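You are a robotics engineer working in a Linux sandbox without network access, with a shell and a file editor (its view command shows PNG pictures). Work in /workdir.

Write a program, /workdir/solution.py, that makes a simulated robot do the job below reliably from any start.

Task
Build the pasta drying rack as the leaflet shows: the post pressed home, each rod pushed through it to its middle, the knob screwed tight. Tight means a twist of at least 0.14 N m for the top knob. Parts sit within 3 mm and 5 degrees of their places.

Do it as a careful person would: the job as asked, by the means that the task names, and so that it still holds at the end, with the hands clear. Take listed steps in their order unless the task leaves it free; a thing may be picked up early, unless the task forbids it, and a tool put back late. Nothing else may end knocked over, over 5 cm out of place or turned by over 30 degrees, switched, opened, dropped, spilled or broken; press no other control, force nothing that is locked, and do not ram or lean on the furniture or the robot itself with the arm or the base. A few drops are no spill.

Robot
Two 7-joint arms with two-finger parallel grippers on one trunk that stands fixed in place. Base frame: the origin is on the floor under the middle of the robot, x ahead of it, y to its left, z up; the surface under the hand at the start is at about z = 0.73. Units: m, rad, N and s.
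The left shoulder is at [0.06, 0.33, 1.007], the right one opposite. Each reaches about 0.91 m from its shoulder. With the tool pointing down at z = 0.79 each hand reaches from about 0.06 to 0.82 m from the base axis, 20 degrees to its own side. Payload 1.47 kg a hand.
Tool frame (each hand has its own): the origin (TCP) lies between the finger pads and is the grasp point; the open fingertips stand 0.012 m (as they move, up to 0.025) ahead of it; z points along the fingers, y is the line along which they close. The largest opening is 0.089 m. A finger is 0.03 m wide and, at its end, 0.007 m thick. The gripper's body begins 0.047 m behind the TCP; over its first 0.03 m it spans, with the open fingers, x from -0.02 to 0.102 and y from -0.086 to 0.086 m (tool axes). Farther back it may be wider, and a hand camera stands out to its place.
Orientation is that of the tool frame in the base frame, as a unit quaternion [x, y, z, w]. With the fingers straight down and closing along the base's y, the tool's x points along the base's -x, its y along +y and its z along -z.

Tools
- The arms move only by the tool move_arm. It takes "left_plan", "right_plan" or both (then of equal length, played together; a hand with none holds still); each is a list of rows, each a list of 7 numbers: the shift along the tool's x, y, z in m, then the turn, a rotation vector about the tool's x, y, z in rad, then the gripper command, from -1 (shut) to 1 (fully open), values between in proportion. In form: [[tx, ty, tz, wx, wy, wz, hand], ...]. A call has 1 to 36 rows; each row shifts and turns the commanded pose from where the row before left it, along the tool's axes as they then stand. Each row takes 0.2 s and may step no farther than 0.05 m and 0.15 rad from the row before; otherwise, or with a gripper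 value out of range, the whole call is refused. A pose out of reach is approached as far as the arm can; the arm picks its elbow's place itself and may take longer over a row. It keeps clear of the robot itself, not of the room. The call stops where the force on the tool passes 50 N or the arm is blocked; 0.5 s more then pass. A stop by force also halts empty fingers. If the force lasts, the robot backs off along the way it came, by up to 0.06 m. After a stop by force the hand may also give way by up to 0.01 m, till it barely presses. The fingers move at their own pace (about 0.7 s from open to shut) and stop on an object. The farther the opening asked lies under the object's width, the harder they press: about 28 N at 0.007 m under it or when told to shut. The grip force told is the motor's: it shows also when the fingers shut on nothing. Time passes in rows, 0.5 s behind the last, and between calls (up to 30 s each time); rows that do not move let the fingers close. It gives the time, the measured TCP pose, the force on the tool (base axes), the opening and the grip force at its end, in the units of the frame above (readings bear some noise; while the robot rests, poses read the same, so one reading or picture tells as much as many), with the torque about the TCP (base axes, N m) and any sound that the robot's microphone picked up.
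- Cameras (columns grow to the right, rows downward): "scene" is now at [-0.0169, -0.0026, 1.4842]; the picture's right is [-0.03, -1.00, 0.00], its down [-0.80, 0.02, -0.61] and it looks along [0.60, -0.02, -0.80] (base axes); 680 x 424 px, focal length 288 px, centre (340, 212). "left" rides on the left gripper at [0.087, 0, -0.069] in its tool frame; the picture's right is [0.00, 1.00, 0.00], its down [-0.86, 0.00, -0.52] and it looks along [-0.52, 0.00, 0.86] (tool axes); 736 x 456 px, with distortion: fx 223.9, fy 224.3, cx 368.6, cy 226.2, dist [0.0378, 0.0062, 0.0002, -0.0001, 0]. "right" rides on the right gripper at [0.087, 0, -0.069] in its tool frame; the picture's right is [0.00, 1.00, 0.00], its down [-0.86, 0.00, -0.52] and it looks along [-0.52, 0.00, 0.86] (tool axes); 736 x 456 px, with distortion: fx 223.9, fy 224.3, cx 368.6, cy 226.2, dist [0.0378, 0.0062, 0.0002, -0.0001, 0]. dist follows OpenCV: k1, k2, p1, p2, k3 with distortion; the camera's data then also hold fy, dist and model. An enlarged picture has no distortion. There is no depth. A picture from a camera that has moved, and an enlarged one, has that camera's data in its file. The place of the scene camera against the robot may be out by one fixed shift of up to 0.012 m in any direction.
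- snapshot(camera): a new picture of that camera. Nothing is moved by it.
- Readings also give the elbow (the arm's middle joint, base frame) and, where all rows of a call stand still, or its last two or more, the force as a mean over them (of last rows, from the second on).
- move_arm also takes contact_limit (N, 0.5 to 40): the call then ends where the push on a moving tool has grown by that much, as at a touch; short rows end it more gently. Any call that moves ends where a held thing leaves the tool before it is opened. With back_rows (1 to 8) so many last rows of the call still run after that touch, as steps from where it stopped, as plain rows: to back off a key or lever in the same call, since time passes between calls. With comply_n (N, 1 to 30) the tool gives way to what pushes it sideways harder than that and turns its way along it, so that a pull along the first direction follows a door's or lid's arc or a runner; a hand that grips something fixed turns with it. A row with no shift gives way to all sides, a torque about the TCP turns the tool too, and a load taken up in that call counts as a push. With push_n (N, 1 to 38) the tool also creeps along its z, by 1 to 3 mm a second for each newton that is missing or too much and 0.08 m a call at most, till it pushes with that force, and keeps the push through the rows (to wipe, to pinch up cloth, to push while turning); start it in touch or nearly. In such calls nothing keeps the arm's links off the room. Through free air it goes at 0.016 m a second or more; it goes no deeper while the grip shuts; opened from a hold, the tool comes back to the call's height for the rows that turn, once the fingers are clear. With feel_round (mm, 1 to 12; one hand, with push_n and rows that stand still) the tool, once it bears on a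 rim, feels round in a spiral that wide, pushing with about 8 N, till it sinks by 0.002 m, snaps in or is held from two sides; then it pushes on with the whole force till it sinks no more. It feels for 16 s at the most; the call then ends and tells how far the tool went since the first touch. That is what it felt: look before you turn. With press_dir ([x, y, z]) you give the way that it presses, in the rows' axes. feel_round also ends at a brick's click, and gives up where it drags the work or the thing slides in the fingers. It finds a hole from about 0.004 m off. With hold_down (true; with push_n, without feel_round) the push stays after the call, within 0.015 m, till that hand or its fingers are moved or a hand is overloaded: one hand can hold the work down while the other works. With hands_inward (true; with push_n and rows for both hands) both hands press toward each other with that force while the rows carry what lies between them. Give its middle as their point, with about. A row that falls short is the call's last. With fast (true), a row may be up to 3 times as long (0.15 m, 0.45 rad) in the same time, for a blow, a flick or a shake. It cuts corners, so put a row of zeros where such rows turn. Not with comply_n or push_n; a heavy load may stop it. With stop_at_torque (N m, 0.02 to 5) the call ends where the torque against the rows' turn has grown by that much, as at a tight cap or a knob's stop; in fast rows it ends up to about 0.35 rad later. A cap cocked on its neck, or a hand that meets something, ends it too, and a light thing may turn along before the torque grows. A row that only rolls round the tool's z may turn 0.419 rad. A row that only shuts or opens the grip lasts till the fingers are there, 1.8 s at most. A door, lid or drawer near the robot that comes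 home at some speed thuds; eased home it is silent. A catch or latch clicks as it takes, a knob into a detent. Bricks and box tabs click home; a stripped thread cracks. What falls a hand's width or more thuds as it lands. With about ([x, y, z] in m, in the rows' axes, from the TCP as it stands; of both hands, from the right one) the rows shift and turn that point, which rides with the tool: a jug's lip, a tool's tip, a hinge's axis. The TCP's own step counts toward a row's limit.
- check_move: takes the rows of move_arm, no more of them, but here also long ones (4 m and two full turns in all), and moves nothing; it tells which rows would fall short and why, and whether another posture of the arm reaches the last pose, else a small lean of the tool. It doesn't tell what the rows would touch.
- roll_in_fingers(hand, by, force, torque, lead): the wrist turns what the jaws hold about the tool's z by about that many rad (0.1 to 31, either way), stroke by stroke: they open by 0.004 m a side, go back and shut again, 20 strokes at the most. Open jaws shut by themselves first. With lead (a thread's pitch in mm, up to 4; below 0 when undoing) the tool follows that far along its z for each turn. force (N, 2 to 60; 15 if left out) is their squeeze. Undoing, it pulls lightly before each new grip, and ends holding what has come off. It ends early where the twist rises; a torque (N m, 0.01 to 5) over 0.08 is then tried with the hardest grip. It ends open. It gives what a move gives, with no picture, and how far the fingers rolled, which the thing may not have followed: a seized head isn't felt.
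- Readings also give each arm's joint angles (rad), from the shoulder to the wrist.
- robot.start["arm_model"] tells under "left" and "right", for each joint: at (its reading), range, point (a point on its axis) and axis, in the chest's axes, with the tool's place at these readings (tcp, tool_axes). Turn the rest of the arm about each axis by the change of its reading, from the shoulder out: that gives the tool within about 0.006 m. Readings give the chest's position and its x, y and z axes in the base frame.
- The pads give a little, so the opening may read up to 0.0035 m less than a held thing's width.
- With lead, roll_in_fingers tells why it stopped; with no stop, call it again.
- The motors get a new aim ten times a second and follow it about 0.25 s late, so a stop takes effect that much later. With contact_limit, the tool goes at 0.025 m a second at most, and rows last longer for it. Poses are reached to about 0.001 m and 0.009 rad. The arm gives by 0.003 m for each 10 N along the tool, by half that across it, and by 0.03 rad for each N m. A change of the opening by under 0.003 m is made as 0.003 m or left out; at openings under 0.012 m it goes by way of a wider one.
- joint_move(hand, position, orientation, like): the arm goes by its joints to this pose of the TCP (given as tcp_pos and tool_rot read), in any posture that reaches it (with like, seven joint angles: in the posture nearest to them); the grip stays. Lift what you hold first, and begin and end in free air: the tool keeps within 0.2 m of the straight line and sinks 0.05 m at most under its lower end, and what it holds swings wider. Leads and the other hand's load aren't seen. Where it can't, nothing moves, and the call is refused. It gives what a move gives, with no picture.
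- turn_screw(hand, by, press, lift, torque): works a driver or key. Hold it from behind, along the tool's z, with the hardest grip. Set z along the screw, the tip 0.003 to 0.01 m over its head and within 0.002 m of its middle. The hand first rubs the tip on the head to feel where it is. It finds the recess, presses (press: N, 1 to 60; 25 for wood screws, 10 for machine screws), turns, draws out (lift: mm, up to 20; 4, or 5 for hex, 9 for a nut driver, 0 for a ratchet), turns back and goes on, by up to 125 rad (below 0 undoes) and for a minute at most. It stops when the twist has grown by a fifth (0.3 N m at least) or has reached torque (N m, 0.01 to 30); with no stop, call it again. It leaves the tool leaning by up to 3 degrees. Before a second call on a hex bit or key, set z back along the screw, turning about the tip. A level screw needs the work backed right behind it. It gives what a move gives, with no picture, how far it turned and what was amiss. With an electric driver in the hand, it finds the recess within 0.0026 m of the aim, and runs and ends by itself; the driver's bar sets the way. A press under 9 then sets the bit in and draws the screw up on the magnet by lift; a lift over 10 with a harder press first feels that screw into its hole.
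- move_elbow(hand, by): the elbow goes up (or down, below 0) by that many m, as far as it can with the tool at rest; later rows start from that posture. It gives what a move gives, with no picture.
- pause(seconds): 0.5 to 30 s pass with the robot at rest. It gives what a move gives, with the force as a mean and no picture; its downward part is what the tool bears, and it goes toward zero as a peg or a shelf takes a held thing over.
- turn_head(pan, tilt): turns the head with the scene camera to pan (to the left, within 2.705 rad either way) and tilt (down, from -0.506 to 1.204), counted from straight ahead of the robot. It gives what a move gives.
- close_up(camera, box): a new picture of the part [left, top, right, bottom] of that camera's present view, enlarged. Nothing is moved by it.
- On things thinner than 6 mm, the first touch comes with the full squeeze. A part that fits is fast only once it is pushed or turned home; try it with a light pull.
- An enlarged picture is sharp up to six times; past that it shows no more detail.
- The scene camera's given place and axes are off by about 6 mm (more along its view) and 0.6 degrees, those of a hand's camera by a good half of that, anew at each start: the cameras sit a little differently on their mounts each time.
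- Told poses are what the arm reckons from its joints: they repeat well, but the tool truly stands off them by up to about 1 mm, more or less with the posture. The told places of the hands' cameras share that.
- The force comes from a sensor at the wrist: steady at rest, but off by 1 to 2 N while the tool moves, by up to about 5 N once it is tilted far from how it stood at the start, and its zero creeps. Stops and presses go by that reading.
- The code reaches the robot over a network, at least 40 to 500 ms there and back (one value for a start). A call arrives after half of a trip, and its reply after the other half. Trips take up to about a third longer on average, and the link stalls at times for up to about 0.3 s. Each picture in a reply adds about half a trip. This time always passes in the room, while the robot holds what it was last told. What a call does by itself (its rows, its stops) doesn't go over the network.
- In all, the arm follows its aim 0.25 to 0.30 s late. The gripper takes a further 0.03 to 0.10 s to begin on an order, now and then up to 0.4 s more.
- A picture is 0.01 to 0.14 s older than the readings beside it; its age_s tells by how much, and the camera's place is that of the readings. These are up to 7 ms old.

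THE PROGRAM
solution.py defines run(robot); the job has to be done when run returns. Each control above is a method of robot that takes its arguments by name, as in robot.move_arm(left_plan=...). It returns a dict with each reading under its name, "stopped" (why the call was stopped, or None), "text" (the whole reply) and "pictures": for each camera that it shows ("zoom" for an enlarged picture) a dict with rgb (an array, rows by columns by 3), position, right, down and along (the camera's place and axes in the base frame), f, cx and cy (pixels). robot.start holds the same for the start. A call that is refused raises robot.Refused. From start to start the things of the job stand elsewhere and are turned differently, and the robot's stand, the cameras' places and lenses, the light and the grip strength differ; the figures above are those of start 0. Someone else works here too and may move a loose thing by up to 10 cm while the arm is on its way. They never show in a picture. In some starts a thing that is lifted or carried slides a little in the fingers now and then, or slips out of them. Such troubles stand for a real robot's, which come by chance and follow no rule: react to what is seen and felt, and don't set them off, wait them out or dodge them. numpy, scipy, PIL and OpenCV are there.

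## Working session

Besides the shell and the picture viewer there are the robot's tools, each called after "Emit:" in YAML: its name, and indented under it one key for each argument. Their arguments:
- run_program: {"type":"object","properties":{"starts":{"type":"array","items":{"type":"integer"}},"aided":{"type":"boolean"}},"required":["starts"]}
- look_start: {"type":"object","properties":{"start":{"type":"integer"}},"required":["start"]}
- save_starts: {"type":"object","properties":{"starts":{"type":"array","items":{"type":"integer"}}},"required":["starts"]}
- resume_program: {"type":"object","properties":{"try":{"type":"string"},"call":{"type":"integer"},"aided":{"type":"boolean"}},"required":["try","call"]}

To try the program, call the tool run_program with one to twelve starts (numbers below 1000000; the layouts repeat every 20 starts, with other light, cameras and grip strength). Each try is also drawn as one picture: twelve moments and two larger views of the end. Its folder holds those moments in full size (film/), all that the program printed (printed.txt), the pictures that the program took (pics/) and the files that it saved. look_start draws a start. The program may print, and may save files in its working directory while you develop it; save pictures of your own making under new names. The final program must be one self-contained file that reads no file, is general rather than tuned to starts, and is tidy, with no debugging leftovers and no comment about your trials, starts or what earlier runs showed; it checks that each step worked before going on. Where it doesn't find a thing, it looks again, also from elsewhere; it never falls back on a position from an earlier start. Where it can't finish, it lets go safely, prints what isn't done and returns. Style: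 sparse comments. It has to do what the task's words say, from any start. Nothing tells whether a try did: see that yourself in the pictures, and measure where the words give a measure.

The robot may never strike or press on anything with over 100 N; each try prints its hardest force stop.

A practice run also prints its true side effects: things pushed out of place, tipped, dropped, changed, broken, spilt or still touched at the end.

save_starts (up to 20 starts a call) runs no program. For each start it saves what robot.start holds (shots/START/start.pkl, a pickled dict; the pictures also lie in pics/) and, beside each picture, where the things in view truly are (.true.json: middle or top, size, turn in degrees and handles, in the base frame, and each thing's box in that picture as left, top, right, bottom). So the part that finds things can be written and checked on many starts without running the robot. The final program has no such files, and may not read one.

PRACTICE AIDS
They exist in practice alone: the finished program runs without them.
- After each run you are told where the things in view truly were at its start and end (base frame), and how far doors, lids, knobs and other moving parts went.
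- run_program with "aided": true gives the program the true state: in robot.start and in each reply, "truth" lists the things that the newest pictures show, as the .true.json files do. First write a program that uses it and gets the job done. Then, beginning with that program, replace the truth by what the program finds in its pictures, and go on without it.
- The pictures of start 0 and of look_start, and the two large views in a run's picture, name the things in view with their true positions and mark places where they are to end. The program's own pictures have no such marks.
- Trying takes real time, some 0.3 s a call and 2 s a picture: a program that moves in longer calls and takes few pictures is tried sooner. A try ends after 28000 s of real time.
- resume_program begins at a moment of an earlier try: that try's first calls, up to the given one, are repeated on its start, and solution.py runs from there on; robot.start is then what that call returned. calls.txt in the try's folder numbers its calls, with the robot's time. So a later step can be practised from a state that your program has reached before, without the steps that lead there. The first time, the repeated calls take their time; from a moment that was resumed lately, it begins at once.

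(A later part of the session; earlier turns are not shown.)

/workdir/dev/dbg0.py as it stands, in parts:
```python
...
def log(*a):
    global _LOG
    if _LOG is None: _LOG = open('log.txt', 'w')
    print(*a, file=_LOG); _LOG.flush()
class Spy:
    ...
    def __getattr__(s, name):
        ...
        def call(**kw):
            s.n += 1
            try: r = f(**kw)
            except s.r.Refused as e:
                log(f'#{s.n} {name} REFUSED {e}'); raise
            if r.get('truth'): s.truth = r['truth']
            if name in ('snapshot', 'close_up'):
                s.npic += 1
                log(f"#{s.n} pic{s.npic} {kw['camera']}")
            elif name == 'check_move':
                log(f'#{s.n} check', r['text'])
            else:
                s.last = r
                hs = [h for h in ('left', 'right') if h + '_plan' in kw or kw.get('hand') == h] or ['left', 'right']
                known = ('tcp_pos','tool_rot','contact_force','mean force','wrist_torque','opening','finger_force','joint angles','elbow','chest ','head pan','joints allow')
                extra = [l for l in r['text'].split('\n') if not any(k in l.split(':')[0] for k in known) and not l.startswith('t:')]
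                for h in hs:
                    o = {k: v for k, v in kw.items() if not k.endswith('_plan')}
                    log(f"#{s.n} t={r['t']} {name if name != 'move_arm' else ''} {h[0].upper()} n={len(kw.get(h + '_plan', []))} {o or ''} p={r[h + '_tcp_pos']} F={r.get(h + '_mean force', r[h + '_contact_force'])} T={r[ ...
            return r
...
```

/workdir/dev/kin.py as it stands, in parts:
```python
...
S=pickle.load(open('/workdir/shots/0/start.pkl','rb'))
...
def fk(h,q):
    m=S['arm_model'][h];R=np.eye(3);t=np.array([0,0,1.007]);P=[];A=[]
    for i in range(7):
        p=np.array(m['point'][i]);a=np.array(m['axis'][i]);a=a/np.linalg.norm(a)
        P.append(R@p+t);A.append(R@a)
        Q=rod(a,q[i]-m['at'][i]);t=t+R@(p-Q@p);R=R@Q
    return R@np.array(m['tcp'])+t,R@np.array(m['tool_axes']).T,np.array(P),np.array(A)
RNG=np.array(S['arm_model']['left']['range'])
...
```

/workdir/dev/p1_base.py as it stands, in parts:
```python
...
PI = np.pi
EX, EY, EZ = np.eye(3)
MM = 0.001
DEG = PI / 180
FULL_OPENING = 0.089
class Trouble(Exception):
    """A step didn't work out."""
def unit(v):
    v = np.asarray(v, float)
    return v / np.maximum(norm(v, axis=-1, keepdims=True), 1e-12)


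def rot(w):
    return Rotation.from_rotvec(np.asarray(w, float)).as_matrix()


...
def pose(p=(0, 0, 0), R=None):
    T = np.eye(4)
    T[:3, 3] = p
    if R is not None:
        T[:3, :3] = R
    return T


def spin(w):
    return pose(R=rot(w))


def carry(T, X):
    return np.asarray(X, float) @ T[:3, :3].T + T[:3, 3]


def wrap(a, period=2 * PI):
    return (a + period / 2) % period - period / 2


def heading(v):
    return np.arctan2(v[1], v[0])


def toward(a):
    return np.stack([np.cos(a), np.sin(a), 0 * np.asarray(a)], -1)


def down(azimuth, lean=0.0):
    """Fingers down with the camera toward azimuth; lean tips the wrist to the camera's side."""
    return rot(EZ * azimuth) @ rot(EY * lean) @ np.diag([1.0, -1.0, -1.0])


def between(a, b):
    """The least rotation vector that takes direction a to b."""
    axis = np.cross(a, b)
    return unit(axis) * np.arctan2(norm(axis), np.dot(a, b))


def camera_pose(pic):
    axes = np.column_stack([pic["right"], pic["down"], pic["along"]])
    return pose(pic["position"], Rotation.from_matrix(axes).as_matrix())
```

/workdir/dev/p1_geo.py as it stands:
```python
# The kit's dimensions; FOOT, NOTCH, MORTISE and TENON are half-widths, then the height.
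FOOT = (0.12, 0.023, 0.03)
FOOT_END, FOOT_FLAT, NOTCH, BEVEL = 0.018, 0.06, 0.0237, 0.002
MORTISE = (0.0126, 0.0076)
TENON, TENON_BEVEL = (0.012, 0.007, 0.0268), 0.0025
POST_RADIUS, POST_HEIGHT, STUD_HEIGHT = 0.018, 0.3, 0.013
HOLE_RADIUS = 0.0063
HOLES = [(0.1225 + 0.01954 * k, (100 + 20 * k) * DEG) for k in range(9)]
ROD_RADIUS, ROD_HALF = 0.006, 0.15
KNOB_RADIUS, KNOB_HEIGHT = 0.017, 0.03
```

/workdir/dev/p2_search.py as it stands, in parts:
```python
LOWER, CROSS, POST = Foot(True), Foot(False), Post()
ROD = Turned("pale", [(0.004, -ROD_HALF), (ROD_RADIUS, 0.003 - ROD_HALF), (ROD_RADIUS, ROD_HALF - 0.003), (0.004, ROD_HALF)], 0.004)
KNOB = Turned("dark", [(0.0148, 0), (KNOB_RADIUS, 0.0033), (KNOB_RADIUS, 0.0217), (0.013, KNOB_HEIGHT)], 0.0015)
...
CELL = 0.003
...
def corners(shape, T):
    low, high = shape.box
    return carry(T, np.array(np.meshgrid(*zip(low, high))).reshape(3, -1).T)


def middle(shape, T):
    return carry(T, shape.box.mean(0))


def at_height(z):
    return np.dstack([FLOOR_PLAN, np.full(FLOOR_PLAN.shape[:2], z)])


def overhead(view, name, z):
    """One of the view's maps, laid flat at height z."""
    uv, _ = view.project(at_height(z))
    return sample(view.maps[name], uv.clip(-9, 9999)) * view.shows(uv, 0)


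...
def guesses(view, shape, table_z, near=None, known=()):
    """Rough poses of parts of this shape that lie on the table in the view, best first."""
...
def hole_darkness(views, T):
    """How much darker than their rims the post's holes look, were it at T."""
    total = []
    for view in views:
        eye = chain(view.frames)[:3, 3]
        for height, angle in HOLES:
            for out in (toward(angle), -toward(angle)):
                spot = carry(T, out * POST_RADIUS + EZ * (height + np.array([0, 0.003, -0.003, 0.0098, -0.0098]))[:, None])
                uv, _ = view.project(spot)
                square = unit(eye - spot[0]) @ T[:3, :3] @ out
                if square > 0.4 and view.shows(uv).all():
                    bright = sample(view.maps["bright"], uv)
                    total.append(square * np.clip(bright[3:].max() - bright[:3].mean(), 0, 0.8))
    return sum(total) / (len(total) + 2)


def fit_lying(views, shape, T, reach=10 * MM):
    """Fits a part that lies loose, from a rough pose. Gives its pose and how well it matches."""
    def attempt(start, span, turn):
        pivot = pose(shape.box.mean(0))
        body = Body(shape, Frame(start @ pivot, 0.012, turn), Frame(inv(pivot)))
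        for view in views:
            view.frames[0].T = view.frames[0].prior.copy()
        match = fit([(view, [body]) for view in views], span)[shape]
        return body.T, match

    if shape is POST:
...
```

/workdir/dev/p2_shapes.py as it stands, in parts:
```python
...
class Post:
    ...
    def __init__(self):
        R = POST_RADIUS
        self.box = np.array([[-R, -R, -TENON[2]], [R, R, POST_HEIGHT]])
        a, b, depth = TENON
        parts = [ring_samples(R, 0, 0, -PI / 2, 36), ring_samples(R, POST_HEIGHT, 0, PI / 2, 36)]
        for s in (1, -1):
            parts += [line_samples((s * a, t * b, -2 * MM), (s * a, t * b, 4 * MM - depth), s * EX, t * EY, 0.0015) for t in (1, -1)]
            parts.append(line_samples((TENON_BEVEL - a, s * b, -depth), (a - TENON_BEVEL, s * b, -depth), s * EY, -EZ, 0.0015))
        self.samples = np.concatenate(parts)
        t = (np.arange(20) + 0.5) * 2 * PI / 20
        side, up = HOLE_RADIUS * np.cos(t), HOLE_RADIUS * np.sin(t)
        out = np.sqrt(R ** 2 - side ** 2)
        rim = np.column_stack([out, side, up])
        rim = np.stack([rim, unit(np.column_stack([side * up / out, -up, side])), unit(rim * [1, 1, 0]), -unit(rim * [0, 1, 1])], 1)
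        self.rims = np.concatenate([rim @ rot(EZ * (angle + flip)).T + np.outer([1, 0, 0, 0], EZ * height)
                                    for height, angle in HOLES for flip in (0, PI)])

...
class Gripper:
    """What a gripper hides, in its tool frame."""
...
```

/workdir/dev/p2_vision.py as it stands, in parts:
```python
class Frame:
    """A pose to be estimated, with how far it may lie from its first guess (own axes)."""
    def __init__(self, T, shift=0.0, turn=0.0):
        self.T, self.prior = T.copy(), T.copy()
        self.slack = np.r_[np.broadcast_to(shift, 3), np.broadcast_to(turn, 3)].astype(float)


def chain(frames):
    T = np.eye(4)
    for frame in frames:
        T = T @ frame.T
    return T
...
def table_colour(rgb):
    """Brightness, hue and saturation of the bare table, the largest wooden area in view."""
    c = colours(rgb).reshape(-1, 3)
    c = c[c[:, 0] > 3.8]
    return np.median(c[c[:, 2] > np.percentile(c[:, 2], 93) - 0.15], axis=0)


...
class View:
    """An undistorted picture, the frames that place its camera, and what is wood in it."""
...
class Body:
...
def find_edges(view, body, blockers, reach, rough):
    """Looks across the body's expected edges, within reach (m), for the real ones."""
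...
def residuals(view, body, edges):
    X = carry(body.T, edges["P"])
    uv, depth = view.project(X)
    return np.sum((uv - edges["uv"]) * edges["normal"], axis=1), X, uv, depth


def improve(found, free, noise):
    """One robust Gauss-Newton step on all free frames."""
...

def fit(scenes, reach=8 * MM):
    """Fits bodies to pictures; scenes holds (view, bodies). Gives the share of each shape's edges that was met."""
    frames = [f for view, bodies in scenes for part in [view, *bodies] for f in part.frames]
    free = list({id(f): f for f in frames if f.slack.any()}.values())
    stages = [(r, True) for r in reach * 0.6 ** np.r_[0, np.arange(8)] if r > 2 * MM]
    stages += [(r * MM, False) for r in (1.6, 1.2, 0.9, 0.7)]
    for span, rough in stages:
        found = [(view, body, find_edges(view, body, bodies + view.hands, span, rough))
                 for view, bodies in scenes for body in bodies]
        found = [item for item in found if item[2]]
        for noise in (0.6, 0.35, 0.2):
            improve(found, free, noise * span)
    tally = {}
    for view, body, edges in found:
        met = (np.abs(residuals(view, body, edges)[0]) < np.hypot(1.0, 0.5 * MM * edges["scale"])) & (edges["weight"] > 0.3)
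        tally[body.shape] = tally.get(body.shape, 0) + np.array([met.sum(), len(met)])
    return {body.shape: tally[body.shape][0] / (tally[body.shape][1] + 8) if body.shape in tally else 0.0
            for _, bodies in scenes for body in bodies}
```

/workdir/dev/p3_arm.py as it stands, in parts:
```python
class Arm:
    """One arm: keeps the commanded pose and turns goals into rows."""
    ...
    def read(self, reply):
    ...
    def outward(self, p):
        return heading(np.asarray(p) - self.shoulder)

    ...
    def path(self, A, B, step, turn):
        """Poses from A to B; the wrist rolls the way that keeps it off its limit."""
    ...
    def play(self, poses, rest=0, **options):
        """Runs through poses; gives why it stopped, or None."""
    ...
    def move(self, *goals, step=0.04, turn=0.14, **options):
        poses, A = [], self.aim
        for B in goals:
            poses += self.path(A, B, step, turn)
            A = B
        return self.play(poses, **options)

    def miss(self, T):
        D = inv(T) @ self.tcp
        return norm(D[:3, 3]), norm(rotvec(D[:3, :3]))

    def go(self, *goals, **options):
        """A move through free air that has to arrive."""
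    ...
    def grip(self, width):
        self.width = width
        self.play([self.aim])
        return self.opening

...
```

View /workdir/m.png

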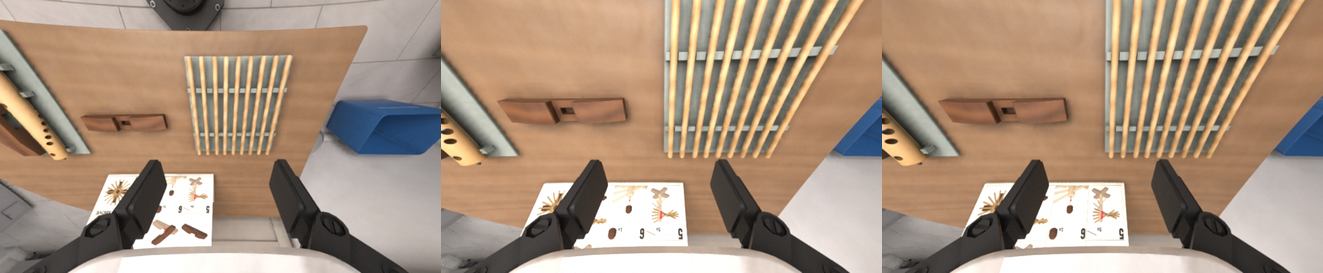

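```bash
cd /workdir && python3 - <<'E'
import re
s=open('dev/p2_vision.py').read()
a=s.index('def fit(scenes')
s=s[:a]+'''def fit(scenes, reach=8 * MM):
    """Fits bodies to pictures, from within reach (m) of their poses; scenes holds (view, bodies)."""
    frames = [f for view, bodies in scenes for part in [view, *bodies] for f in part.frames]
    free = list({id(f): f for f in frames if f.slack.any()}.values())
    stages = [(r, True) for r in reach * 0.6 ** np.r_[0, np.arange(8)] if r > 2 * MM]
    stages += [(r * MM, False) for r in (1.6, 1.2, 0.9, 0.7)]
    for span, rough in stages:
        found = [(view, body, find_edges(view, body, bodies + view.hands, span, rough))
                 for view, bodies in scenes for body in bodies]
        found = [item for item in found if item[2]]
        for noise in (0.6, 0.35, 0.2):
            improve(found, free, noise * span)


def match(view, body, others=()):
    """The share of the body's expected edges that the view shows in their places."""
    edges = find_edges(view, body, [body, *others, *view.hands], 0.7 * MM, False)
    if not edges:
        return 0.0
    met = np.abs(residuals(view, body, edges)[0]) < np.hypot(1.0, 0.5 * MM * edges["scale"])
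    return np.sum(met & (edges["weight"] > 0.3)) / (len(met) + 6)


'''
s=s.replace('''        self.slack = np.r_[np.broadcast_to(shift, 3), np.broadcast_to(turn, 3)].astype(float)
''','''        self.slack = np.r_[np.broadcast_to(shift, 3), np.broadcast_to(turn, 3)].astype(float)

    def restart(self, shift=0.0, turn=0.0):
        """Takes the present estimate as the first guess."""
        self.__init__(self.T, shift, turn)
        return self
''')
open('dev/p2_vision.py','w').write(s)
s=open('dev/p2_shapes.py').read()
s=s.replace("for height, angle in HOLES for flip in (0, PI)])","for height, angle in PLAIN_HOLES for flip in (0, PI)])")
open('dev/p2_shapes.py','w').write(s)
s=open('dev/p1_geo.py').read()
s=s.replace("ROD_RADIUS, ROD_HALF =","PLAIN_HOLES = HOLES[:7] + HOLES[8:]\nROD_RADIUS, ROD_HALF =")
open('dev/p1_geo.py','w').write(s)
s=open('dev/p2_search.py').read()
s=s.replace("for height, angle in HOLES:","for height, angle in PLAIN_HOLES:")
s=s.replace('''        match = fit([(view, [body]) for view in views], span)[shape]
        return body.T, match
''','''        fit([(view, [body]) for view in views], span)
        return body.T, min(match(view, body) for view in views)
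''')
open('dev/p2_search.py','w').write(s)
E
cat > dev/p4_eyes.py <<'E'
class Eyes:
    """The three cameras and how each sits on its mount."""

    def __init__(self, robot, arms):
        self.robot, self.arms, self.wide = robot, arms, robot.start["pictures"]
        self.table = {name: table_colour(pic["rgb"]) for name, pic in self.wide.items()}
        self.nominal = {side: inv(arm.tcp) @ camera_pose(self.wide[side]) for side, arm in arms.items()}
        self.nominal["scene"] = np.eye(4)
        self.mount = {name: Frame(T) for name, T in self.nominal.items()}

    def box(self, name, points, margin):
        """The part of the camera's picture that holds the points."""
        pic = self.wide[name]
        size = np.array(pic["rgb"].shape[1::-1], float)
        if points is None:
            return [0.0, 0.0, *map(float, size)]
        stance = self.arms[name].tcp if name in self.arms else camera_pose(pic)
        c = carry(inv(stance @ self.mount[name].T), points)
        depth = np.maximum(c[:, 2:], 0.02)
        spots = np.concatenate([c[:, :2] + s * margin for s in (1, -1)]) / np.tile(depth, (2, 1))
        r2 = np.minimum(np.sum(spots ** 2, 1, keepdims=True), 4)
        k1, k2 = pic.get("dist", (0, 0))[:2]
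        uv = np.clip(spots * (1 + k1 * r2 + k2 * r2 ** 2) * pic["f"] + [pic["cx"], pic["cy"]], 0, size)
        extent = size * np.clip((np.ptp(uv, axis=0) / size).max(), 1 / 6, 1)
        corner = np.clip((uv.min(0) + uv.max(0) - extent) / 2, 0, size - extent)
        return [float(v) for v in (*corner, *(corner + extent))]

    def view(self, name, points=None, margin=0.012):
        pic = self.robot.close_up(camera=name, box=self.box(name, points, margin))["pictures"]["zoom"]
        stance = Frame(camera_pose(pic) @ inv(self.nominal[name]), 0.5 * MM, 0.001)
        hands = [Body(Gripper(arm.opening), Frame(arm.tcp)) for arm in self.arms.values()]
        return View(pic, [stance, self.mount[name]], self.table[name], hands)

    def stand(self, arm, target, azimuth, lean, distance):
        """The tool pose from which the hand's camera sees the target clear of the fingers."""
        away = (target - arm.shoulder) * [1, 1, 0]
        R = rot(np.cross(unit(away), EZ) * np.clip(2.5 * (norm(away) - 0.58), 0, 0.5)) @ down(azimuth, lean)
        eye = target - distance * R @ rot(EY * -0.26) @ EZ
        return pose(eye - R @ self.mount[arm.side].T[:3, 3], R)


E
cat > dev/p5_job.py <<'E'
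NAMES = {LOWER: "lower foot", CROSS: "cross foot", POST: "post", ROD: "rod", KNOB: "knob"}
GOOD_MATCH = 0.6


def levelled(T):
    return pose(T[:3, 3], rot(between(T[:3, 2], EZ)) @ T[:3, :3])


def backed(T, distance):
    """The tool pose T, drawn back along the fingers."""
    return T @ pose(-EZ * distance)


def raised(T, height):
    return pose(EZ * height) @ T


class Job:
    def __init__(self, robot):
        self.robot = robot
        self.left, self.right = Arm(robot, "left"), Arm(robot, "right")
        self.eyes = Eyes(robot, {"left": self.left, "right": self.right})
        self.table = 0.73
        self.rack = None
        self.built = []

    def travel(self, arm, goal, height=0.14, **options):
        """Goes to goal, crossing at least this high over the table."""
        z = self.table + height
        way = [raised(arm.aim, z - arm.aim[2, 3])] if arm.aim[2, 3] < z - 0.005 else []
        if goal[2, 3] < z - 0.005:
            way.append(raised(goal, z - goal[2, 3]))
        arm.go(*way, goal, **options)

    def park(self, arm):
        side = np.sign(arm.shoulder[1])
        self.travel(arm, pose(arm.shoulder * [1, 1, 0] + [0.33, 0.12 * side, self.table + 0.32], down(0)), 0.3)

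    def table_view(self):
        area = [(x, y, self.table) for x in (0.25, 0.85) for y in (-0.7, 0.7)]
        return self.eyes.view("scene", np.array(area))

    def sightings(self, arm, shape):
        """Rough poses of loose parts of a shape: by the head first, then by the hand from several places."""
        found = guesses(self.table_view(), shape, self.table, known=self.built)
        if shape in (LOWER, CROSS):
            found.sort(key=lambda T: -self.likeness([self.eyes.view("scene", corners(shape, T), 0.04)], shape, T))
        yield from found
        side = np.sign(arm.shoulder[1])
        for x, y in ((0.4, 0.36), (0.5, 0.5), (0.28, 0.2)):
            self.travel(arm, pose((x, y * side, self.table + 0.36), down(0, -0.45)), 0.36)
            yield from guesses(self.eyes.view(arm.side), shape, self.table, known=self.built)[:3]

    def likeness(self, views, shape, T):
        """How much more the foot at T looks like this one than like the other."""
        other = CROSS if shape is LOWER else LOWER
        return fit_lying(views, shape, T, 15 * MM)[1] - fit_lying(views, other, T, 15 * MM)[1]

    def examine(self, arm, shape, T, azimuth):
        """Looks at a sighting from above. Gives the part's pose and the view, or None."""
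        centre = middle(shape, T)
        self.travel(arm, self.eyes.stand(arm, centre, azimuth, -0.3, 0.27), rest=1)
        wide = self.eyes.view(arm.side, corners(shape, T), 0.12)
        near = guesses(wide, shape, self.table, centre, self.built)
        for T in sorted(near, key=lambda T: norm(middle(shape, T) - centre))[:2]:
            view = self.eyes.view(arm.side, corners(shape, T), 0.025)
            T, share = fit_lying([view], shape, T)
            if share > GOOD_MATCH and (shape not in (LOWER, CROSS) or self.likeness([view], shape, T) > 0):
                return T, view
        return None

    def pick(self, arm, shape, grasp, width, opening=FULL_OPENING):
        """Finds a loose part and takes it by grasp(pose). Gives its pose in the hand."""
        for _ in range(3):
            for T in self.sightings(arm, shape):
                try:
                    held = self.take(arm, shape, T, grasp, width, opening)
                except Trouble as trouble:
                    print(f"{NAMES[shape]}: {trouble}")
                    break
                if held is not None:
                    return held
        raise Trouble(f"the {NAMES[shape]} could not be picked up")

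    def take(self, arm, shape, T, grasp, width, opening):
        arm.width = opening
        seen = self.examine(arm, shape, T, heading(grasp(T)[:3, 0]))
        if not seen:
            return None
        T, first = seen
        self.travel(arm, backed(grasp(T), 0.07), 0.09, rest=1)
        body = Body(shape, Frame(T, 0.003, 0.02))
        second = self.eyes.view(arm.side, corners(shape, T))
        fit([(first, [body]), (second, [body])], 3 * MM)
        if match(second, body) < GOOD_MATCH:
            raise Trouble("it has moved")
        goal = grasp(body.T)
        stopped = arm.move(backed(goal, 0.05), goal, step=0.02, contact_limit=6)
        if (stopped and arm.miss(goal)[0] > 3 * MM) or abs(arm.grip(0) - width + 0.0015) > 0.004:
            arm.grip(opening)
            arm.move(backed(arm.aim, 0.07))
            raise Trouble("the grasp missed")
        return inv(arm.tcp) @ body.T

    def in_hand(self, arm, shape, held, reach=8 * MM):
        """Measures how a held part sits in the fingers."""
        view = self.eyes.view(arm.side, corners(shape, arm.tcp @ held))
        body = Body(shape, view.frames[0], Frame(held, [0.006, 0.002, 0.006], 0.05))
        fit([(view, [body])], reach)
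        if arm.opening < 0.005 or match(view, body) < GOOD_MATCH:
            raise Trouble(f"the {NAMES[shape]} has slipped")
        return body.frames[1].T

    def let_go(self, arm, opening=FULL_OPENING):
        arm.grip(opening)
        arm.go(backed(arm.aim, 0.06))

    def bare_spots(self, radius, own):
        """Places on the table and how much bare wood lies round each, the part own aside."""
        view = self.table_view()
        bare = overhead(view, "wood", self.table) - overhead(view, "dark", self.table) - overhead(view, "pale", self.table)
        cells = at_height(self.table).reshape(-1, 3)
        local = np.abs(carry(inv(own.T), cells) - own.shape.box.mean(0))[:, :2]
        bare[np.all(local < np.ptp(own.shape.box, axis=0)[:2] / 2 + 0.04, axis=1).reshape(bare.shape) & (overhead(view, "wood", self.table) > 0.3)] = 1
        bare = cv2.medianBlur((bare > 0.4).astype(np.uint8), 5)
        return cells, np.minimum(cv2.distanceTransform(bare, cv2.DIST_L2, 5).ravel() * CELL, radius)

    def foot_grasp(self, arm, T, wish=None):
        """A top grasp beside the notch, with the camera over the notch."""
        yaw = heading(T[:3, 0])
        def cost(azimuth):
            turns = [wrap(azimuth - arm.outward(T[:3, 3]))]
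            if wish is not None:
                turns.append(turns[0] + wrap(wish - azimuth, PI))
            return max(np.abs(turns))
        flip = min((0, PI), key=lambda flip: cost(yaw + flip))
        return T @ spin(EZ * flip) @ pose((-0.045, 0, 0.027), down(0))

    def set_lower_foot(self):
        for arm in (self.left, self.right):
            self.park(arm)
        T = next(self.sightings(self.right, LOWER))
        cells, room = self.bare_spots(0.17, Body(LOWER, Frame(T)))
        reach = np.maximum(*(norm((cells - arm.shoulder)[:, :2], axis=1) for arm in (self.left, self.right)))
        spot = cells[np.argmax(room - 0.7 * np.maximum(reach - 0.58, 0) - 0.15 * norm(cells - T[:3, 3], axis=1))]
        yaw = self.right.outward(spot) + 115 * DEG
        arm = self.left if T[1, 3] > 0 else self.right
        held = self.pick(arm, LOWER, lambda T: self.foot_grasp(arm, T, yaw), 2 * FOOT[1])
        arm.go(raised(arm.aim, 0.05))
        now = heading((arm.tcp @ held)[:3, 0])
        goal = pose(spot, rot(EZ * (now + wrap(yaw - now, PI))))
        arm.go(raised(goal, 0.05) @ inv(held), step=0.025, rest=1)
        held = self.in_hand(arm, LOWER, held)
        arm.move(raised(goal, 0.012) @ inv(held), step=0.02)
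        arm.move(raised(goal, -0.008) @ inv(held), step=0.003, contact_limit=4)
        T = levelled(arm.tcp @ held)
        self.let_go(arm)
        self.calibrate(T)

    def calibrate(self, T):
        """Works out how the cameras sit on their mounts, from views of the lower foot."""
        foot = Body(LOWER, Frame(T, 0.008, [0.001, 0.001, 0.04]))
        views = []
        for arm, other in ((self.left, self.right), (self.right, self.left)):
            self.park(other)
            for turn, lean, distance in ((1.5, 0.1, 0.19), (1.2, -0.6, 0.26), (0, -0.7, 0.2), (-1.2, -0.6, 0.26), (-1.5, 0.1, 0.19)):
                self.travel(arm, self.eyes.stand(arm, T[:3, 3], arm.outward(T[:3, 3]) + turn, lean, distance), 0.08, rest=1)
                views.append(self.eyes.view(arm.side, corners(LOWER, T), 0.02))
        self.park(self.right)
        views.append(self.eyes.view("scene", corners(LOWER, T), 0.03))
        for name, mount in self.eyes.mount.items():
            mount.restart(*((0.01, 0.012) if name == "scene" else (0.005, 0.008)))
        fit([(view, [foot]) for view in views], 15 * MM)
        for mount in self.eyes.mount.values():
            mount.restart()
        if min(match(view, foot) for view in views) < GOOD_MATCH:
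            raise Trouble("the lower foot moved while it was looked at")
        self.rack = foot.frames[0].restart()
        self.table = self.rack.T[2, 3]
        self.built = [foot]

    def set_cross_foot(self):
        arm = self.right
        wish = heading(self.rack.T[:3, 1])
        held = self.pick(arm, CROSS, lambda T: self.foot_grasp(arm, T, arm.outward(T[:3, 3])), 2 * FOOT[1])
        arm.go(raised(arm.aim, 0.1), step=0.025)
        quarter = min((PI / 2, -PI / 2), key=lambda a: abs(wrap(heading((self.rack.T @ spin(EZ * a) @ inv(held))[:3, 0]) - arm.outward(self.rack.T[:3, 3]))))
        seat = spin(EZ * quarter)
        arm.go(raised(self.rack.T @ seat, 0.1) @ inv(held), raised(self.rack.T @ seat, 0.045) @ inv(held), step=0.025, rest=1)
        held = self.in_hand(arm, CROSS, held)
        for height in (0.04, 0.019):
            arm.go(raised(self.rack.T @ seat, height) @ inv(held), step=0.01, rest=2)
            held = self.sight(arm, CROSS, held, [arm.side, "scene"], carry(self.rack.T, [(x, y, 0.02) for x in (-0.11, 0.11) for y in (-0.11, 0.11)]))
        self.mate(arm, self.rack.T @ seat @ inv(held), 0.015)
        self.let_go(arm)
        self.built.append(Body(CROSS, self.rack, Frame(seat)))

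    def sight(self, arm, shape, held, cameras, points):
        """Measures the rack and a held part together."""
        self.rack.restart([0.003, 0.003, 0.001], [0.002, 0.002, 0.02])
        views = [self.eyes.view(name, points) for name in cameras]
        part = Body(shape, views[0].frames[0], Frame(held, 0.003, 0.03))
        self.eyes.mount["scene"].restart(0.002, 0.002)
        fit([(view, self.built + [part]) for view in views], 3 * MM)
        self.eyes.mount["scene"].restart()
        self.rack.restart()
        return inv(arm.tcp) @ part.T

    def mate(self, arm, home, depth):
        arm.move(raised(home, depth + 0.003), step=0.003, rest=1)
        arm.move(raised(home, -0.002), step=0.002, contact_limit=5)
        if arm.tcp[2, 3] - home[2, 3] > depth - 0.003:
            arm.play([arm.aim] * 3, push_n=15, feel_round=3, press_dir=list(arm.aim[:3, :3].T @ -EZ))
        arm.play([arm.aim] * 10, push_n=25, press_dir=list(arm.aim[:3, :3].T @ -EZ))


def run(robot):
    job = Job(robot)
    job.set_lower_foot()
    job.set_cross_foot()
E
cat > dev/dbg1.py <<'E'

_n = [0]
_fit = fit
def fit(scenes, reach=8 * MM):
    t = _time.process_time(); _fit(scenes, reach); _last[:] = [scenes]
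_last = [None]
def show(tag, scenes=None):
    scenes = scenes or _last[0]
    _n[0] += 1
    for k, (v, b) in enumerate(scenes):
        draw(v, b, f'd{_n[0]:03d}_{tag}_{k}.jpg')
    log(f'  d{_n[0]:03d}', tag, [[round(float(match(v, x, b)), 2) for x in b] for v, b in scenes])
def _hook(cls, name, after):
    f = getattr(cls, name)
    def g(self, *a, **k):
        try: r = f(self, *a, **k)
        except Trouble as e:
            log('  TROUBLE in', name, e)
            if _last[0] and name in ('take', 'in_hand', 'calibrate', 'sight'): show('bad_' + name)
            raise
        after(self, r, *a, **k); return r
    setattr(cls, name, g)
def _ex(self, r, arm, shape, *a):
    log('  examine', NAMES[shape], None if r is None else (six(r[0]), middle(shape, r[0])))
    if r is None and _last[0]: show('bad_examine')
_hook(Job, 'examine', _ex)
_hook(Job, 'take', lambda self, r, arm, shape, *a: r is not None and (log('  held', six(r)), show('take')))
_hook(Job, 'in_hand', lambda self, r, arm, shape, held, *a, **k: (log('  in hand', six(inv(held) @ r)), show('inhand')))
_hook(Job, 'sight', lambda self, r, arm, shape, held, *a, **k: (log('  sight: held moved', six(inv(held) @ r), 'rack', six(self.rack.T), 'rel', six(inv(self.rack.T) @ arm.tcp @ r)), show('sight')))
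_hook(Job, 'calibrate', lambda self, r, *a: (log('  calib', six(self.rack.T), {n: six(inv(self.eyes.nominal[n]) @ m.T) for n, m in self.eyes.mount.items()}), show('calib')))
_hook(Job, 'mate', lambda self, r, arm, home, *a, **k: log('  mate end', six(inv(home) @ arm.tcp)))
_run = run
def run(robot):
    import traceback
    try: _run(Spy(robot))
    except Exception:
        log(traceback.format_exc()); print(traceback.format_exc()[-600:])
E
cat > dev/build.sh <<'E'
#!/bin/bash
cd /workdir/dev
if [ "$1" = final ]; then cat p1_base.py p1_geo.py p2_vision.py p2_shapes.py p2_search.py p3_arm.py p4_eyes.py p5_job.py > ../solution.py
else cat p1_base.py p1_geo.py p2_vision.py p2_shapes.py p2_search.py p3_arm.py p4_eyes.py p5_job.py dbg0.py draw.py dbg1.py $2 > ../solution.py; fi
python3 -c "import ast;ast.parse(open('/workdir/solution.py').read())" && (python3 -m pyflakes ../solution.py 2>/dev/null | head)
E
chmod +x dev/build.sh; tail -c 50 dev/p1_geo.py | od -c | tail -3; dev/build.sh
```

```text
0000040   T       =       0   .   0   1   7   ,       0   .   0   3  \n
0000060  \n  \n
0000062
```

Emit:
run_program:
  starts: [7]

```text
start 7: the program ran to its end; ended at 58 s after 35 calls; force stops 0; side effects: none; picture: runs/006_start7/film.png
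truly, at the start (base frame, m): lower rack foot middle [0.52, -0.096, 0.745], turned -89.0 degrees; notched cross foot middle [0.516, -0.421, 0.753], turned -90.0 degrees; drying rod middle [0.49, 0.364, 0.754], turned 0.0 degrees; drying rod middle [0.49, 0.334, 0.754], turned 0.0 degrees; drying rod middle [0.49, 0.304, 0.754], turned 0.0 degrees; drying rod middle [0.49, 0.274, 0.754], turned 0.0 degrees; drying rod middle [0.49, 0.244, 0.754], turned 0.0 degrees; drying rod middle [0.49, 0.214, 0.754], turned 0.0 degrees; drying rod middle [0.49, 0.186, 0.754], turned 0.0 degrees; drying rod middle [0.49, 0.154, 0.754], turned 0.0 degrees; drying rod middle [0.49, 0.124, 0.754], turned 0.0 degrees; drilled post middle [0.479, -0.328, 0.762], turned -90.0 degrees; top knob middle [0.349, -0.452, 0.753], turned -105.0 degrees; post board middle [0.476, -0.366, 0.744], turned -90.0 degrees; rod board middle [0.49, 0.245, 0.741], turned -90.0 degrees; pasta rack leaflet middle [0.854, -0.044, 0.863], turned -91.0 degrees
truly, at the end (base frame, m): lower rack foot middle [0.482, -0.07, 0.745], turned -33.0 degrees; notched cross foot middle [0.516, -0.421, 0.753], turned -90.0 degrees; drying rod middle [0.49, 0.364, 0.754], turned 0.0 degrees; drying rod middle [0.49, 0.334, 0.754], turned 0.0 degrees; drying rod middle [0.49, 0.304, 0.754], turned 0.0 degrees; drying rod middle [0.49, 0.274, 0.754], turned 0.0 degrees; drying rod middle [0.49, 0.244, 0.754], turned 0.0 degrees; drying rod middle [0.49, 0.214, 0.754], turned 0.0 degrees; drying rod middle [0.49, 0.186, 0.754], turned 0.0 degrees; drying rod middle [0.49, 0.154, 0.754], turned 0.0 degrees; drying rod middle [0.49, 0.124, 0.754], turned 0.0 degrees; drilled post middle [0.479, -0.328, 0.762],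 turned -90.0 degrees; top knob middle [0.349, -0.452, 0.753], turned -105.0 degrees; rod board middle [0.49, 0.245, 0.741], turned -90.0 degrees; post board middle [0.476, -0.366, 0.744], turned -90.0 degrees; pasta rack leaflet middle [0.854, -0.044, 0.863], turned -91.0 degrees
^^^^^^^^^^
  File "solution.py", line 863, in calibrate
    self.travel(arm, self.eyes.stand(arm, T[:3, 3], arm.outward(T[:3, 3]) + turn, lean, distance), 0.08, rest=1)
    ~~~~~~~~~~~^^^^^^^^^^^^^^^^^^^^^^^^^^^^^^^^^^^^^^^^^^^^^^^^^^^^^^^^^^^^^^^^^^^^^^^^^^^^^^^^^^^^^^^^^^^^^^^^^
  File "solution.py", line 729, in travel
    arm.go(*way, goal, **options)
    ~~~~~~^^^^^^^^^^^^^^^^^^^^^^^
  File "solution.py", line 641, in go
    raise Trouble(f"the {self.side} hand fell short by {far:.3f} m ({stopped or 'out of reach'})")
<run_path>.Trouble: the left hand fell short by 0.012 m (out of reach)
```

```bash
cd /workdir && wc -l solution.py && cut -c1-260 runs/006_start7/log.txt | head -50; ls runs/006_start7
```

```text
1004 solution.py
#1 t=5.5  L n=23  p=[0.3893, 0.4498, 1.0499] F=[0.1, -0.5, 0.3] T=[0.07, 0.01, 0.0] op=0.0888/0.0 q=[-0.1, -0.4, -0.2, 2.2, -0.1, 1.4, -0.3] 
#2 t=10.9  R n=24  p=[0.39, -0.4502, 1.0508] F=[0.1, 0.3, 0.2] T=[-0.03, 0.01, -0.01] op=0.0888/0.1 q=[-2.5, 0.7, 2.4, 2.2, -0.4, 1.5, 0.1] 
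#3 pic1 scene
#4 pic2 scene
#5 pic3 scene
#6 pic4 scene
#7 pic5 scene
#8 pic6 scene
#9 pic7 scene
#10 t=18.1  R n=13  p=[0.5104, -0.0145, 0.9271] F=[0.6, 0.0, 0.2] T=[0.01, 0.08, -0.02] op=0.0888/0.0 q=[-2.0, -0.5, 2.6, 1.6, -0.0, 1.3, 2.2] 
#11 pic8 right
#12 pic9 right
  examine lower foot (array([523.87, -95.21, 725.49,  -0.16,  -1.  ,  91.4 ]), array([ 0.5237, -0.0954,  0.7405]))
#13 t=21.0  R n=4  p=[0.5212, -0.0511, 0.8236] F=[0.4, 0.1, 0.0] T=[-0.02, 0.05, 0.0] op=0.0888/0.0 q=[-2.1, -0.5, 2.6, 1.9, 0.3, 0.8, 1.9] 
#14 pic10 right
#15 t=24.8  R n=5 {'contact_limit': 6} p=[0.5224, -0.0499, 0.7534] F=[0.2, 0.0, 0.3] T=[0.0, 0.02, 0.0] op=0.0888/0.1 q=[-2.2, -0.6, 2.7, 1.9, 0.4, 0.7, 1.8] 
#16 t=26.9  R n=1  p=[0.523, -0.0501, 0.7538] F=[-0.47, 0.63, 1.88] T=[0.27, -0.03, 0.07] op=0.0459/27.5 q=[-2.2, -0.6, 2.7, 1.9, 0.4, 0.7, 1.8] 
  held [  45.26    0.34   28.01    0.15 -179.76   -0.02]
  d001 take [[0.97], [0.95]]
#17 t=27.9  R n=2  p=[0.5222, -0.0502, 0.8029] F=[0.5, 0.2, -1.4] T=[0.06, 0.07, 0.0] op=0.0459/27.9 q=[-2.1, -0.5, 2.6, 1.9, 0.3, 0.8, 1.9] 
#18 t=30.2  R n=8  p=[0.4456, -0.0426, 0.8087] F=[0.2, -0.2, -1.4] T=[0.07, 0.1, 0.0] op=0.0459/27.8 q=[-2.0, -0.3, 2.7, 2.2, 0.2, 0.7, 1.0] 
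#19 pic11 right
  in hand [-0.71 -3.63  0.23  0.96 -0.02  0.39]
  d002 inhand [[0.93]]
#20 t=31.8  R n=2  p=[0.4432, -0.045, 0.7697] F=[0.0, 0.1, -1.2] T=[0.02, 0.07, 0.0] op=0.0459/27.8 q=[-2.1, -0.4, 2.7, 2.2, 0.3, 0.6, 1.0] 
#21 t=33.9  R n=7 {'contact_limit': 4} p=[0.4434, -0.0447, 0.7546] F=[0.2, 0.1, -1.2] T=[0.02, 0.1, 0.0] op=0.0459/27.7 q=[-2.0, -0.4, 2.6, 2.2, 0.4, 0.6, 0.9] ["stopped in row 7 (right hand): the force on the tool changed by as much as was asked; the commande
#22 t=35.6  R n=1  p=[0.4427, -0.0444, 0.7543] F=[0.37, -0.04, -0.13] T=[0.0, 0.08, 0.0] op=0.0888/0.1 q=[-2.0, -0.4, 2.7, 2.2, 0.4, 0.6, 0.9] 
#23 t=36.7  R n=2  p=[0.4425, -0.0462, 0.8143] F=[0.4, 0.1, 0.4] T=[-0.01, 0.05, 0.0] op=0.0888/0.2 q=[-1.9, -0.3, 2.5, 2.2, 0.3, 0.7, 1.0] 
#24 t=41.6  R n=17  p=[0.3899, -0.4504, 1.0481] F=[0.0, -0.1, 0.2] T=[0.0, 0.0, 0.0] op=0.0888/0.1 q=[-2.2, 0.9, 2.3, 2.2, -0.6, 1.6, 0.3] 
#25 t=45.6  L n=16  p=[0.4659, -0.0853, 0.8426] F=[-0.1, 0.1, -0.1] T=[-0.02, 0.0, 0.0] op=0.0888/0.0 q=[0.4, 0.5, 0.4, 1.7, -0.1, 0.9, 1.6] 
#26 pic12 left
#27 t=48.0  L n=7  p=[0.3774, -0.1187, 0.8642] F=[0.2, -0.1, 0.7] T=[-0.02, 0.07, 0.01] op=0.0888/0.1 q=[0.9, 0.4, 0.3, 1.9, -0.8, 1.1, 2.1] 
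#28 pic13 left
#29 t=51.1  L n=11  p=[0.4054, 0.006, 0.7977] F=[0.1, 0.2, 0.2] T=[-0.01, 0.02, -0.04] op=0.0888/0.2 q=[0.2, 0.3, 0.5, 2.3, -2.8, 0.1, 2.7] 
#30 pic14 left
#31 t=54.3  L n=11  p=[0.528, 0.0451, 0.8646] F=[-0.1, 0.1, -0.8] T=[-0.05, 0.02, -0.01] op=0.0888/0.1 q=[0.1, 1.0, 0.5, 1.0, -2.9, -1.2, 1.4] 
#32 pic15 left
#33 t=56.4  L n=7  p=[0.5032, -0.0337, 0.8453] F=[-0.3, -0.2, -0.4] T=[0.03, -0.05, 0.0] op=0.0888/0.0 q=[0.7, 1.3, -0.1, 0.4, -3.0, -1.5, 1.6] ['left hand out of reach, approached as far as the arm can: row 6 (row 6: the arm is stretched; short by 0.013 m and
#34 t=57.3  L n=2  p=[0.502, -0.034, 0.8454] F=[-0.2, 0.2, -0.3] T=[-0.03, -0.04, -0.01] op=0.0888/0.1 q=[0.7, 1.3, -0.1, 0.4, -3.0, -1.5, 1.6] ['left hand out of reach, approached as far as the arm can: row 1 (row 1: the arm is stretched; short by 0.011 m and
#35 t=58.2  L n=2  p=[0.502, -0.0343, 0.8448] F=[0.1, 0.2, 0.0] T=[-0.03, 0.01, -0.01] op=0.0888/0.0 q=[0.7, 1.3, -0.1, 0.4, -3.0, -1.5, 1.6] ['left hand out of reach, approached as far as the arm can: row 1 (row 1: the arm is stretched; short by 0.012 m and 0
  TROUBLE in calibrate the left hand fell short by 0.012 m (out of reach)
  d003 bad_calibrate [[0.93]]
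Traceback (most recent call last):
  File "solution.py", line 1002, in run
    try: _run(Spy(robot))
         ~~~~^^^^^^^^^^^^
  File "solution.py", line 915, in run
    job.set_lower_foot()
    ~~~~~~~~~~~~~~~~~~^^
  File "solution.py", line 854, in set_lower_foot
calls.txt
d001_take_0.jpg
d001_take_1.jpg
d002_inhand_0.jpg
d003_bad_calibrate_0.jpg
film
film.png
log.txt
pics
printed.txt
solution.py
```

```bash
cd /workdir && python3 - <<'E'
import sys; sys.path.insert(0,'dev')
from kin import *
np.set_printoptions(precision=3,suppress=True,linewidth=200)
print(RNG.T, np.array(S['arm_model']['right']['range']).T)
for h in('left','right'):
    t,Q,P,A=fk(h,np.zeros(7)); print(h,t,Q.T.ravel()); print(np.c_[P,A])
E
grep -n "stopped in row" runs/006_start7/log.txt | cut -c190-700
```

```text
[[-3.054 -2.025 -3.054 -0.052 -3.054 -1.658 -3.054]
 [ 3.054  2.059  3.054  3.159  3.054  3.107  3.054]] [[-3.054 -2.025 -3.054 -0.052 -3.054 -1.658 -3.054]
 [ 3.054  2.059  3.054  3.159  3.054  3.107  3.054]]
left [-0.041  0.33   1.889] [-1.  0.  0. -0. -1. -0.  0. -0.  1.]
[[ 0.06   0.33   1.007  0.     0.    -1.   ]
 [ 0.06   0.33   1.007 -0.     1.     0.   ]
 [ 0.06   0.33   1.3   -0.     0.    -1.   ]
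 [ 0.112  0.33   1.3   -0.     1.     0.   ]
 [ 0.035  0.33   1.643 -0.     0.    -1.   ]
 [ 0.035  0.33   1.643  0.     1.     0.   ]
 [-0.041  0.33   1.74  -0.     0.    -1.   ]]
right [-0.041 -0.33   1.889] [-1. -0.  0.  0. -1.  0.  0.  0.  1.]
[[ 0.06  -0.33   1.007  0.     0.     1.   ]
 [ 0.06  -0.33   1.007  0.     1.     0.   ]
 [ 0.06  -0.33   1.3   -0.    -0.     1.   ]
 [ 0.112 -0.33   1.3    0.     1.     0.   ]
 [ 0.035 -0.33   1.642  0.    -0.     1.   ]
 [ 0.035 -0.33   1.642  0.     1.    -0.   ]
 [-0.041 -0.33   1.739  0.     0.     1.   ]]
hand): the force on the tool changed by as much as was asked; the commanded pose now lies on the row's line, as far along as the tool got"]
```

View /workdir/runs/006_start7/d002_inhand_0.jpg

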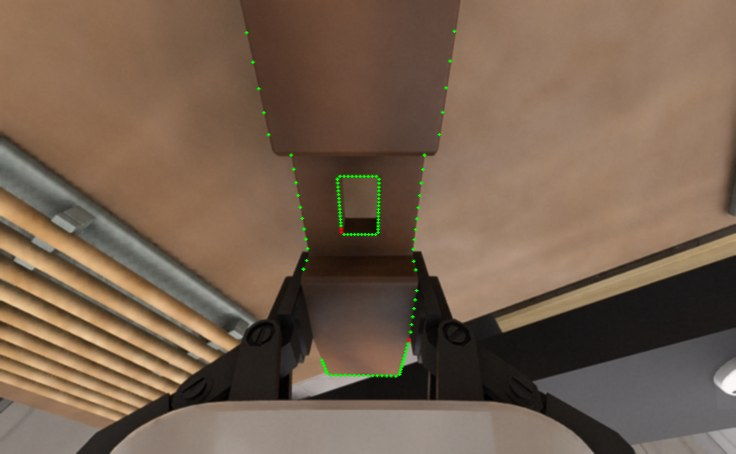

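```bash
cd /workdir && python3 - <<'E'
s=open('dev/p5_job.py').read()
s=s.replace("((1.5, 0.1, 0.19), (1.2, -0.6, 0.26), (0, -0.7, 0.2), (-1.2, -0.6, 0.26), (-1.5, 0.1, 0.19))","((1.6, 0.15, 0.19), (1.6, -0.55, 0.25), (0, -0.2, 0.2), (-1.6, -0.55, 0.25), (-1.6, 0.15, 0.19))")
a=s.index("    def set_cross_foot")
s=s[:a]+'''    def set_cross_foot(self):
        arm = self.right
        held = self.pick(arm, CROSS, lambda T: self.foot_grasp(arm, T), 2 * FOOT[1])
        arm.go(raised(arm.aim, 0.1), step=0.025)
        outward = toward(arm.outward(self.rack.T[:3, 3]))
        seat = max((spin(EZ * PI / 2), spin(EZ * -PI / 2)), key=lambda S: (self.rack.T @ S @ inv(held))[:3, 0] @ outward)
        arm.go(*(raised(self.rack.T @ seat, height) @ inv(held) for height in (0.11, 0.045)), step=0.025, rest=1)
        held = self.in_hand(arm, CROSS, held)
        area = carry(self.rack.T, [(x, y, 0.02) for x in (-0.11, 0.11) for y in (-0.11, 0.11)])
        for height in (0.036, 0.019):
            arm.go(raised(self.rack.T @ seat, height) @ inv(held), step=0.01, rest=2)
            held = self.sight(arm, CROSS, held, [self.eyes.view(name, area) for name in (arm.side, "scene")])
        self.mate(arm, self.rack.T @ seat @ inv(held), 0.015)
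        self.let_go(arm)
        self.built.append(Body(CROSS, self.rack, Frame(seat)))

    def sight(self, arm, shape, held, views):
        """Measures the rack and a held part together. Gives the part's pose in the hand."""
        self.rack.restart([0.003, 0.003, 0.001], [0.002, 0.002, 0.02])
        part = Body(shape, Frame(arm.tcp, 0.003, 0.03), Frame(held))
        self.eyes.mount["scene"].restart(0.002, 0.002)
        fit([(view, self.built + [part]) for view in views], 4 * MM)
        self.eyes.mount["scene"].restart()
        self.rack.restart()
        return inv(arm.tcp) @ part.T

    def mate(self, arm, home, depth):
        arm.move(raised(home, depth + 0.003), step=0.003, rest=1)
        arm.move(raised(home, -0.002), step=0.002, contact_limit=5)
        press = [float(v) for v in arm.aim[:3, :3].T @ -EZ]
        if arm.tcp[2, 3] - home[2, 3] > depth - 0.003:
            arm.play([arm.aim] * 3, push_n=15, feel_round=3, press_dir=press)
        arm.play([arm.aim] * 10, push_n=25, press_dir=press)
        arm.aim = arm.tcp.copy()

    def from_side(self, target, azimuth, points):
        """A view by the left hand from beside the target."""
        arm, R = self.left, down(azimuth - PI / 2)
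        arm.width = 0.01
        eye = target + 0.17 * toward(azimuth) + 0.16 * EZ
        arm.go(pose(eye - R @ self.eyes.mount[arm.side].T[:3, 3], R), rest=2)
        return self.eyes.view(arm.side, points)

    def set_post(self):
        arm = self.right

        def grasp(T):
            side = unit(np.cross(T[:3, 2], EZ))
            return pose(carry(T, 0.15 * EZ) + 0.005 * EZ, np.column_stack([T[:3, 2], side, np.cross(T[:3, 2], side)]))

        held = self.pick(arm, POST, grasp, 2 * POST_RADIUS, 0.062)
        arm.go(raised(arm.aim, 0.25), step=0.025)
        top = FOOT[2] * EZ
        outward = toward(arm.outward(self.rack.T[:3, 3]))
        seat = max((pose(top), pose(top, rot(EZ * PI))), key=lambda S: (self.rack.T @ S @ inv(held))[:3, 2] @ outward)
        arm.go(raised(self.rack.T @ seat, 0.1) @ inv(held), step=0.025, turn=0.1, rest=1)
        held = self.in_hand(arm, POST, held)
        mouth = carry(self.rack.T, top)
        area = mouth + np.array([(x, y, z) for x in (-0.04, 0.04) for y in (-0.04, 0.04) for z in (-0.03, 0.1)])
        along = heading(self.rack.T[:3, 0]) % PI
        for height, turns in ((0.037, (0, -1.2)), (0.031, (-1.2, 0))):
            arm.go(raised(self.rack.T @ seat, height) @ inv(held), step=0.01, rest=2)
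            views = []
            for turn in turns:
                views.append(self.from_side(mouth, along + turn, area))
                if turn:
                    views.append(self.eyes.view("scene", np.vstack([area, mouth + 0.34 * EZ])))
            held = self.sight(arm, POST, held, views)
        self.mate(arm, self.rack.T @ seat @ inv(held), TENON[2])
        self.let_go(arm)
        self.built.append(Body(POST, self.rack, Frame(seat)))


def run(robot):
    job = Job(robot)
    job.set_lower_foot()
    job.set_cross_foot()
    job.set_post()
'''
open('dev/p5_job.py','w').write(s)
s=open('dev/dbg0.py').read()
s=s.replace("o = {k: v for k, v in kw.items() if not k.endswith('_plan')}","o = ' '.join(f'{k}={np.round(v, 2) if k in (\"press_dir\", \"by\") else v}' for k, v in kw.items() if not k.endswith('_plan') and k not in ('position', 'orientation', 'like', 'hand'))\n                    extra = [e.replace('the force on the tool changed by as much as was asked; the commanded pose now lies on the row\\'s line, as far along as the tool got', 'touch') for e in extra]")
open('dev/dbg0.py','w').write(s)
E
dev/build.sh
```

```text
(no output)
```

Emit:
run_program:
  starts: [7]

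```text
start 7: the program ran to its end; ended at 170 s after 104 calls; force stops 0; side effects: none; picture: runs/007_start7/film.png
truly, at the start (base frame, m): lower rack foot middle [0.52, -0.096, 0.745], turned -89.0 degrees; notched cross foot middle [0.516, -0.421, 0.753], turned -90.0 degrees; drying rod middle [0.49, 0.364, 0.754], turned 0.0 degrees; drying rod middle [0.49, 0.334, 0.754], turned 0.0 degrees; drying rod middle [0.49, 0.304, 0.754], turned 0.0 degrees; drying rod middle [0.49, 0.274, 0.754], turned 0.0 degrees; drying rod middle [0.49, 0.244, 0.754], turned 0.0 degrees; drying rod middle [0.49, 0.214, 0.754], turned 0.0 degrees; drying rod middle [0.49, 0.186, 0.754], turned 0.0 degrees; drying rod middle [0.49, 0.154, 0.754], turned 0.0 degrees; drying rod middle [0.49, 0.124, 0.754], turned 0.0 degrees; drilled post middle [0.479, -0.328, 0.762], turned -90.0 degrees; top knob middle [0.349, -0.452, 0.753], turned -105.0 degrees; post board middle [0.476, -0.366, 0.744], turned -90.0 degrees; rod board middle [0.49, 0.245, 0.741], turned -90.0 degrees; pasta rack leaflet middle [0.854, -0.044, 0.863], turned -91.0 degrees
truly, at the end (base frame, m): lower rack foot middle [0.481, -0.069, 0.745], turned -33.0 degrees; notched cross foot middle [0.48, -0.069, 0.745], turned -33.0 degrees; drying rod middle [0.49, 0.364, 0.754], turned 0.0 degrees; drying rod middle [0.49, 0.334, 0.754], turned 0.0 degrees; drying rod middle [0.49, 0.304, 0.754], turned 0.0 degrees; drying rod middle [0.49, 0.274, 0.754], turned 0.0 degrees; drying rod middle [0.49, 0.244, 0.754], turned 0.0 degrees; drying rod middle [0.49, 0.214, 0.754], turned 0.0 degrees; drying rod middle [0.49, 0.186, 0.754], turned 0.0 degrees; drying rod middle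 [0.49, 0.154, 0.754], turned 0.0 degrees; drying rod middle [0.49, 0.124, 0.754], turned 0.0 degrees; drilled post middle [0.481, -0.069, 0.903], turned -33.0 degrees; post board middle [0.476, -0.366, 0.744], turned -90.0 degrees; rod board middle [0.49, 0.245, 0.741], turned -90.0 degrees; pasta rack leaflet middle [0.854, -0.044, 0.863], turned -91.0 degrees
```

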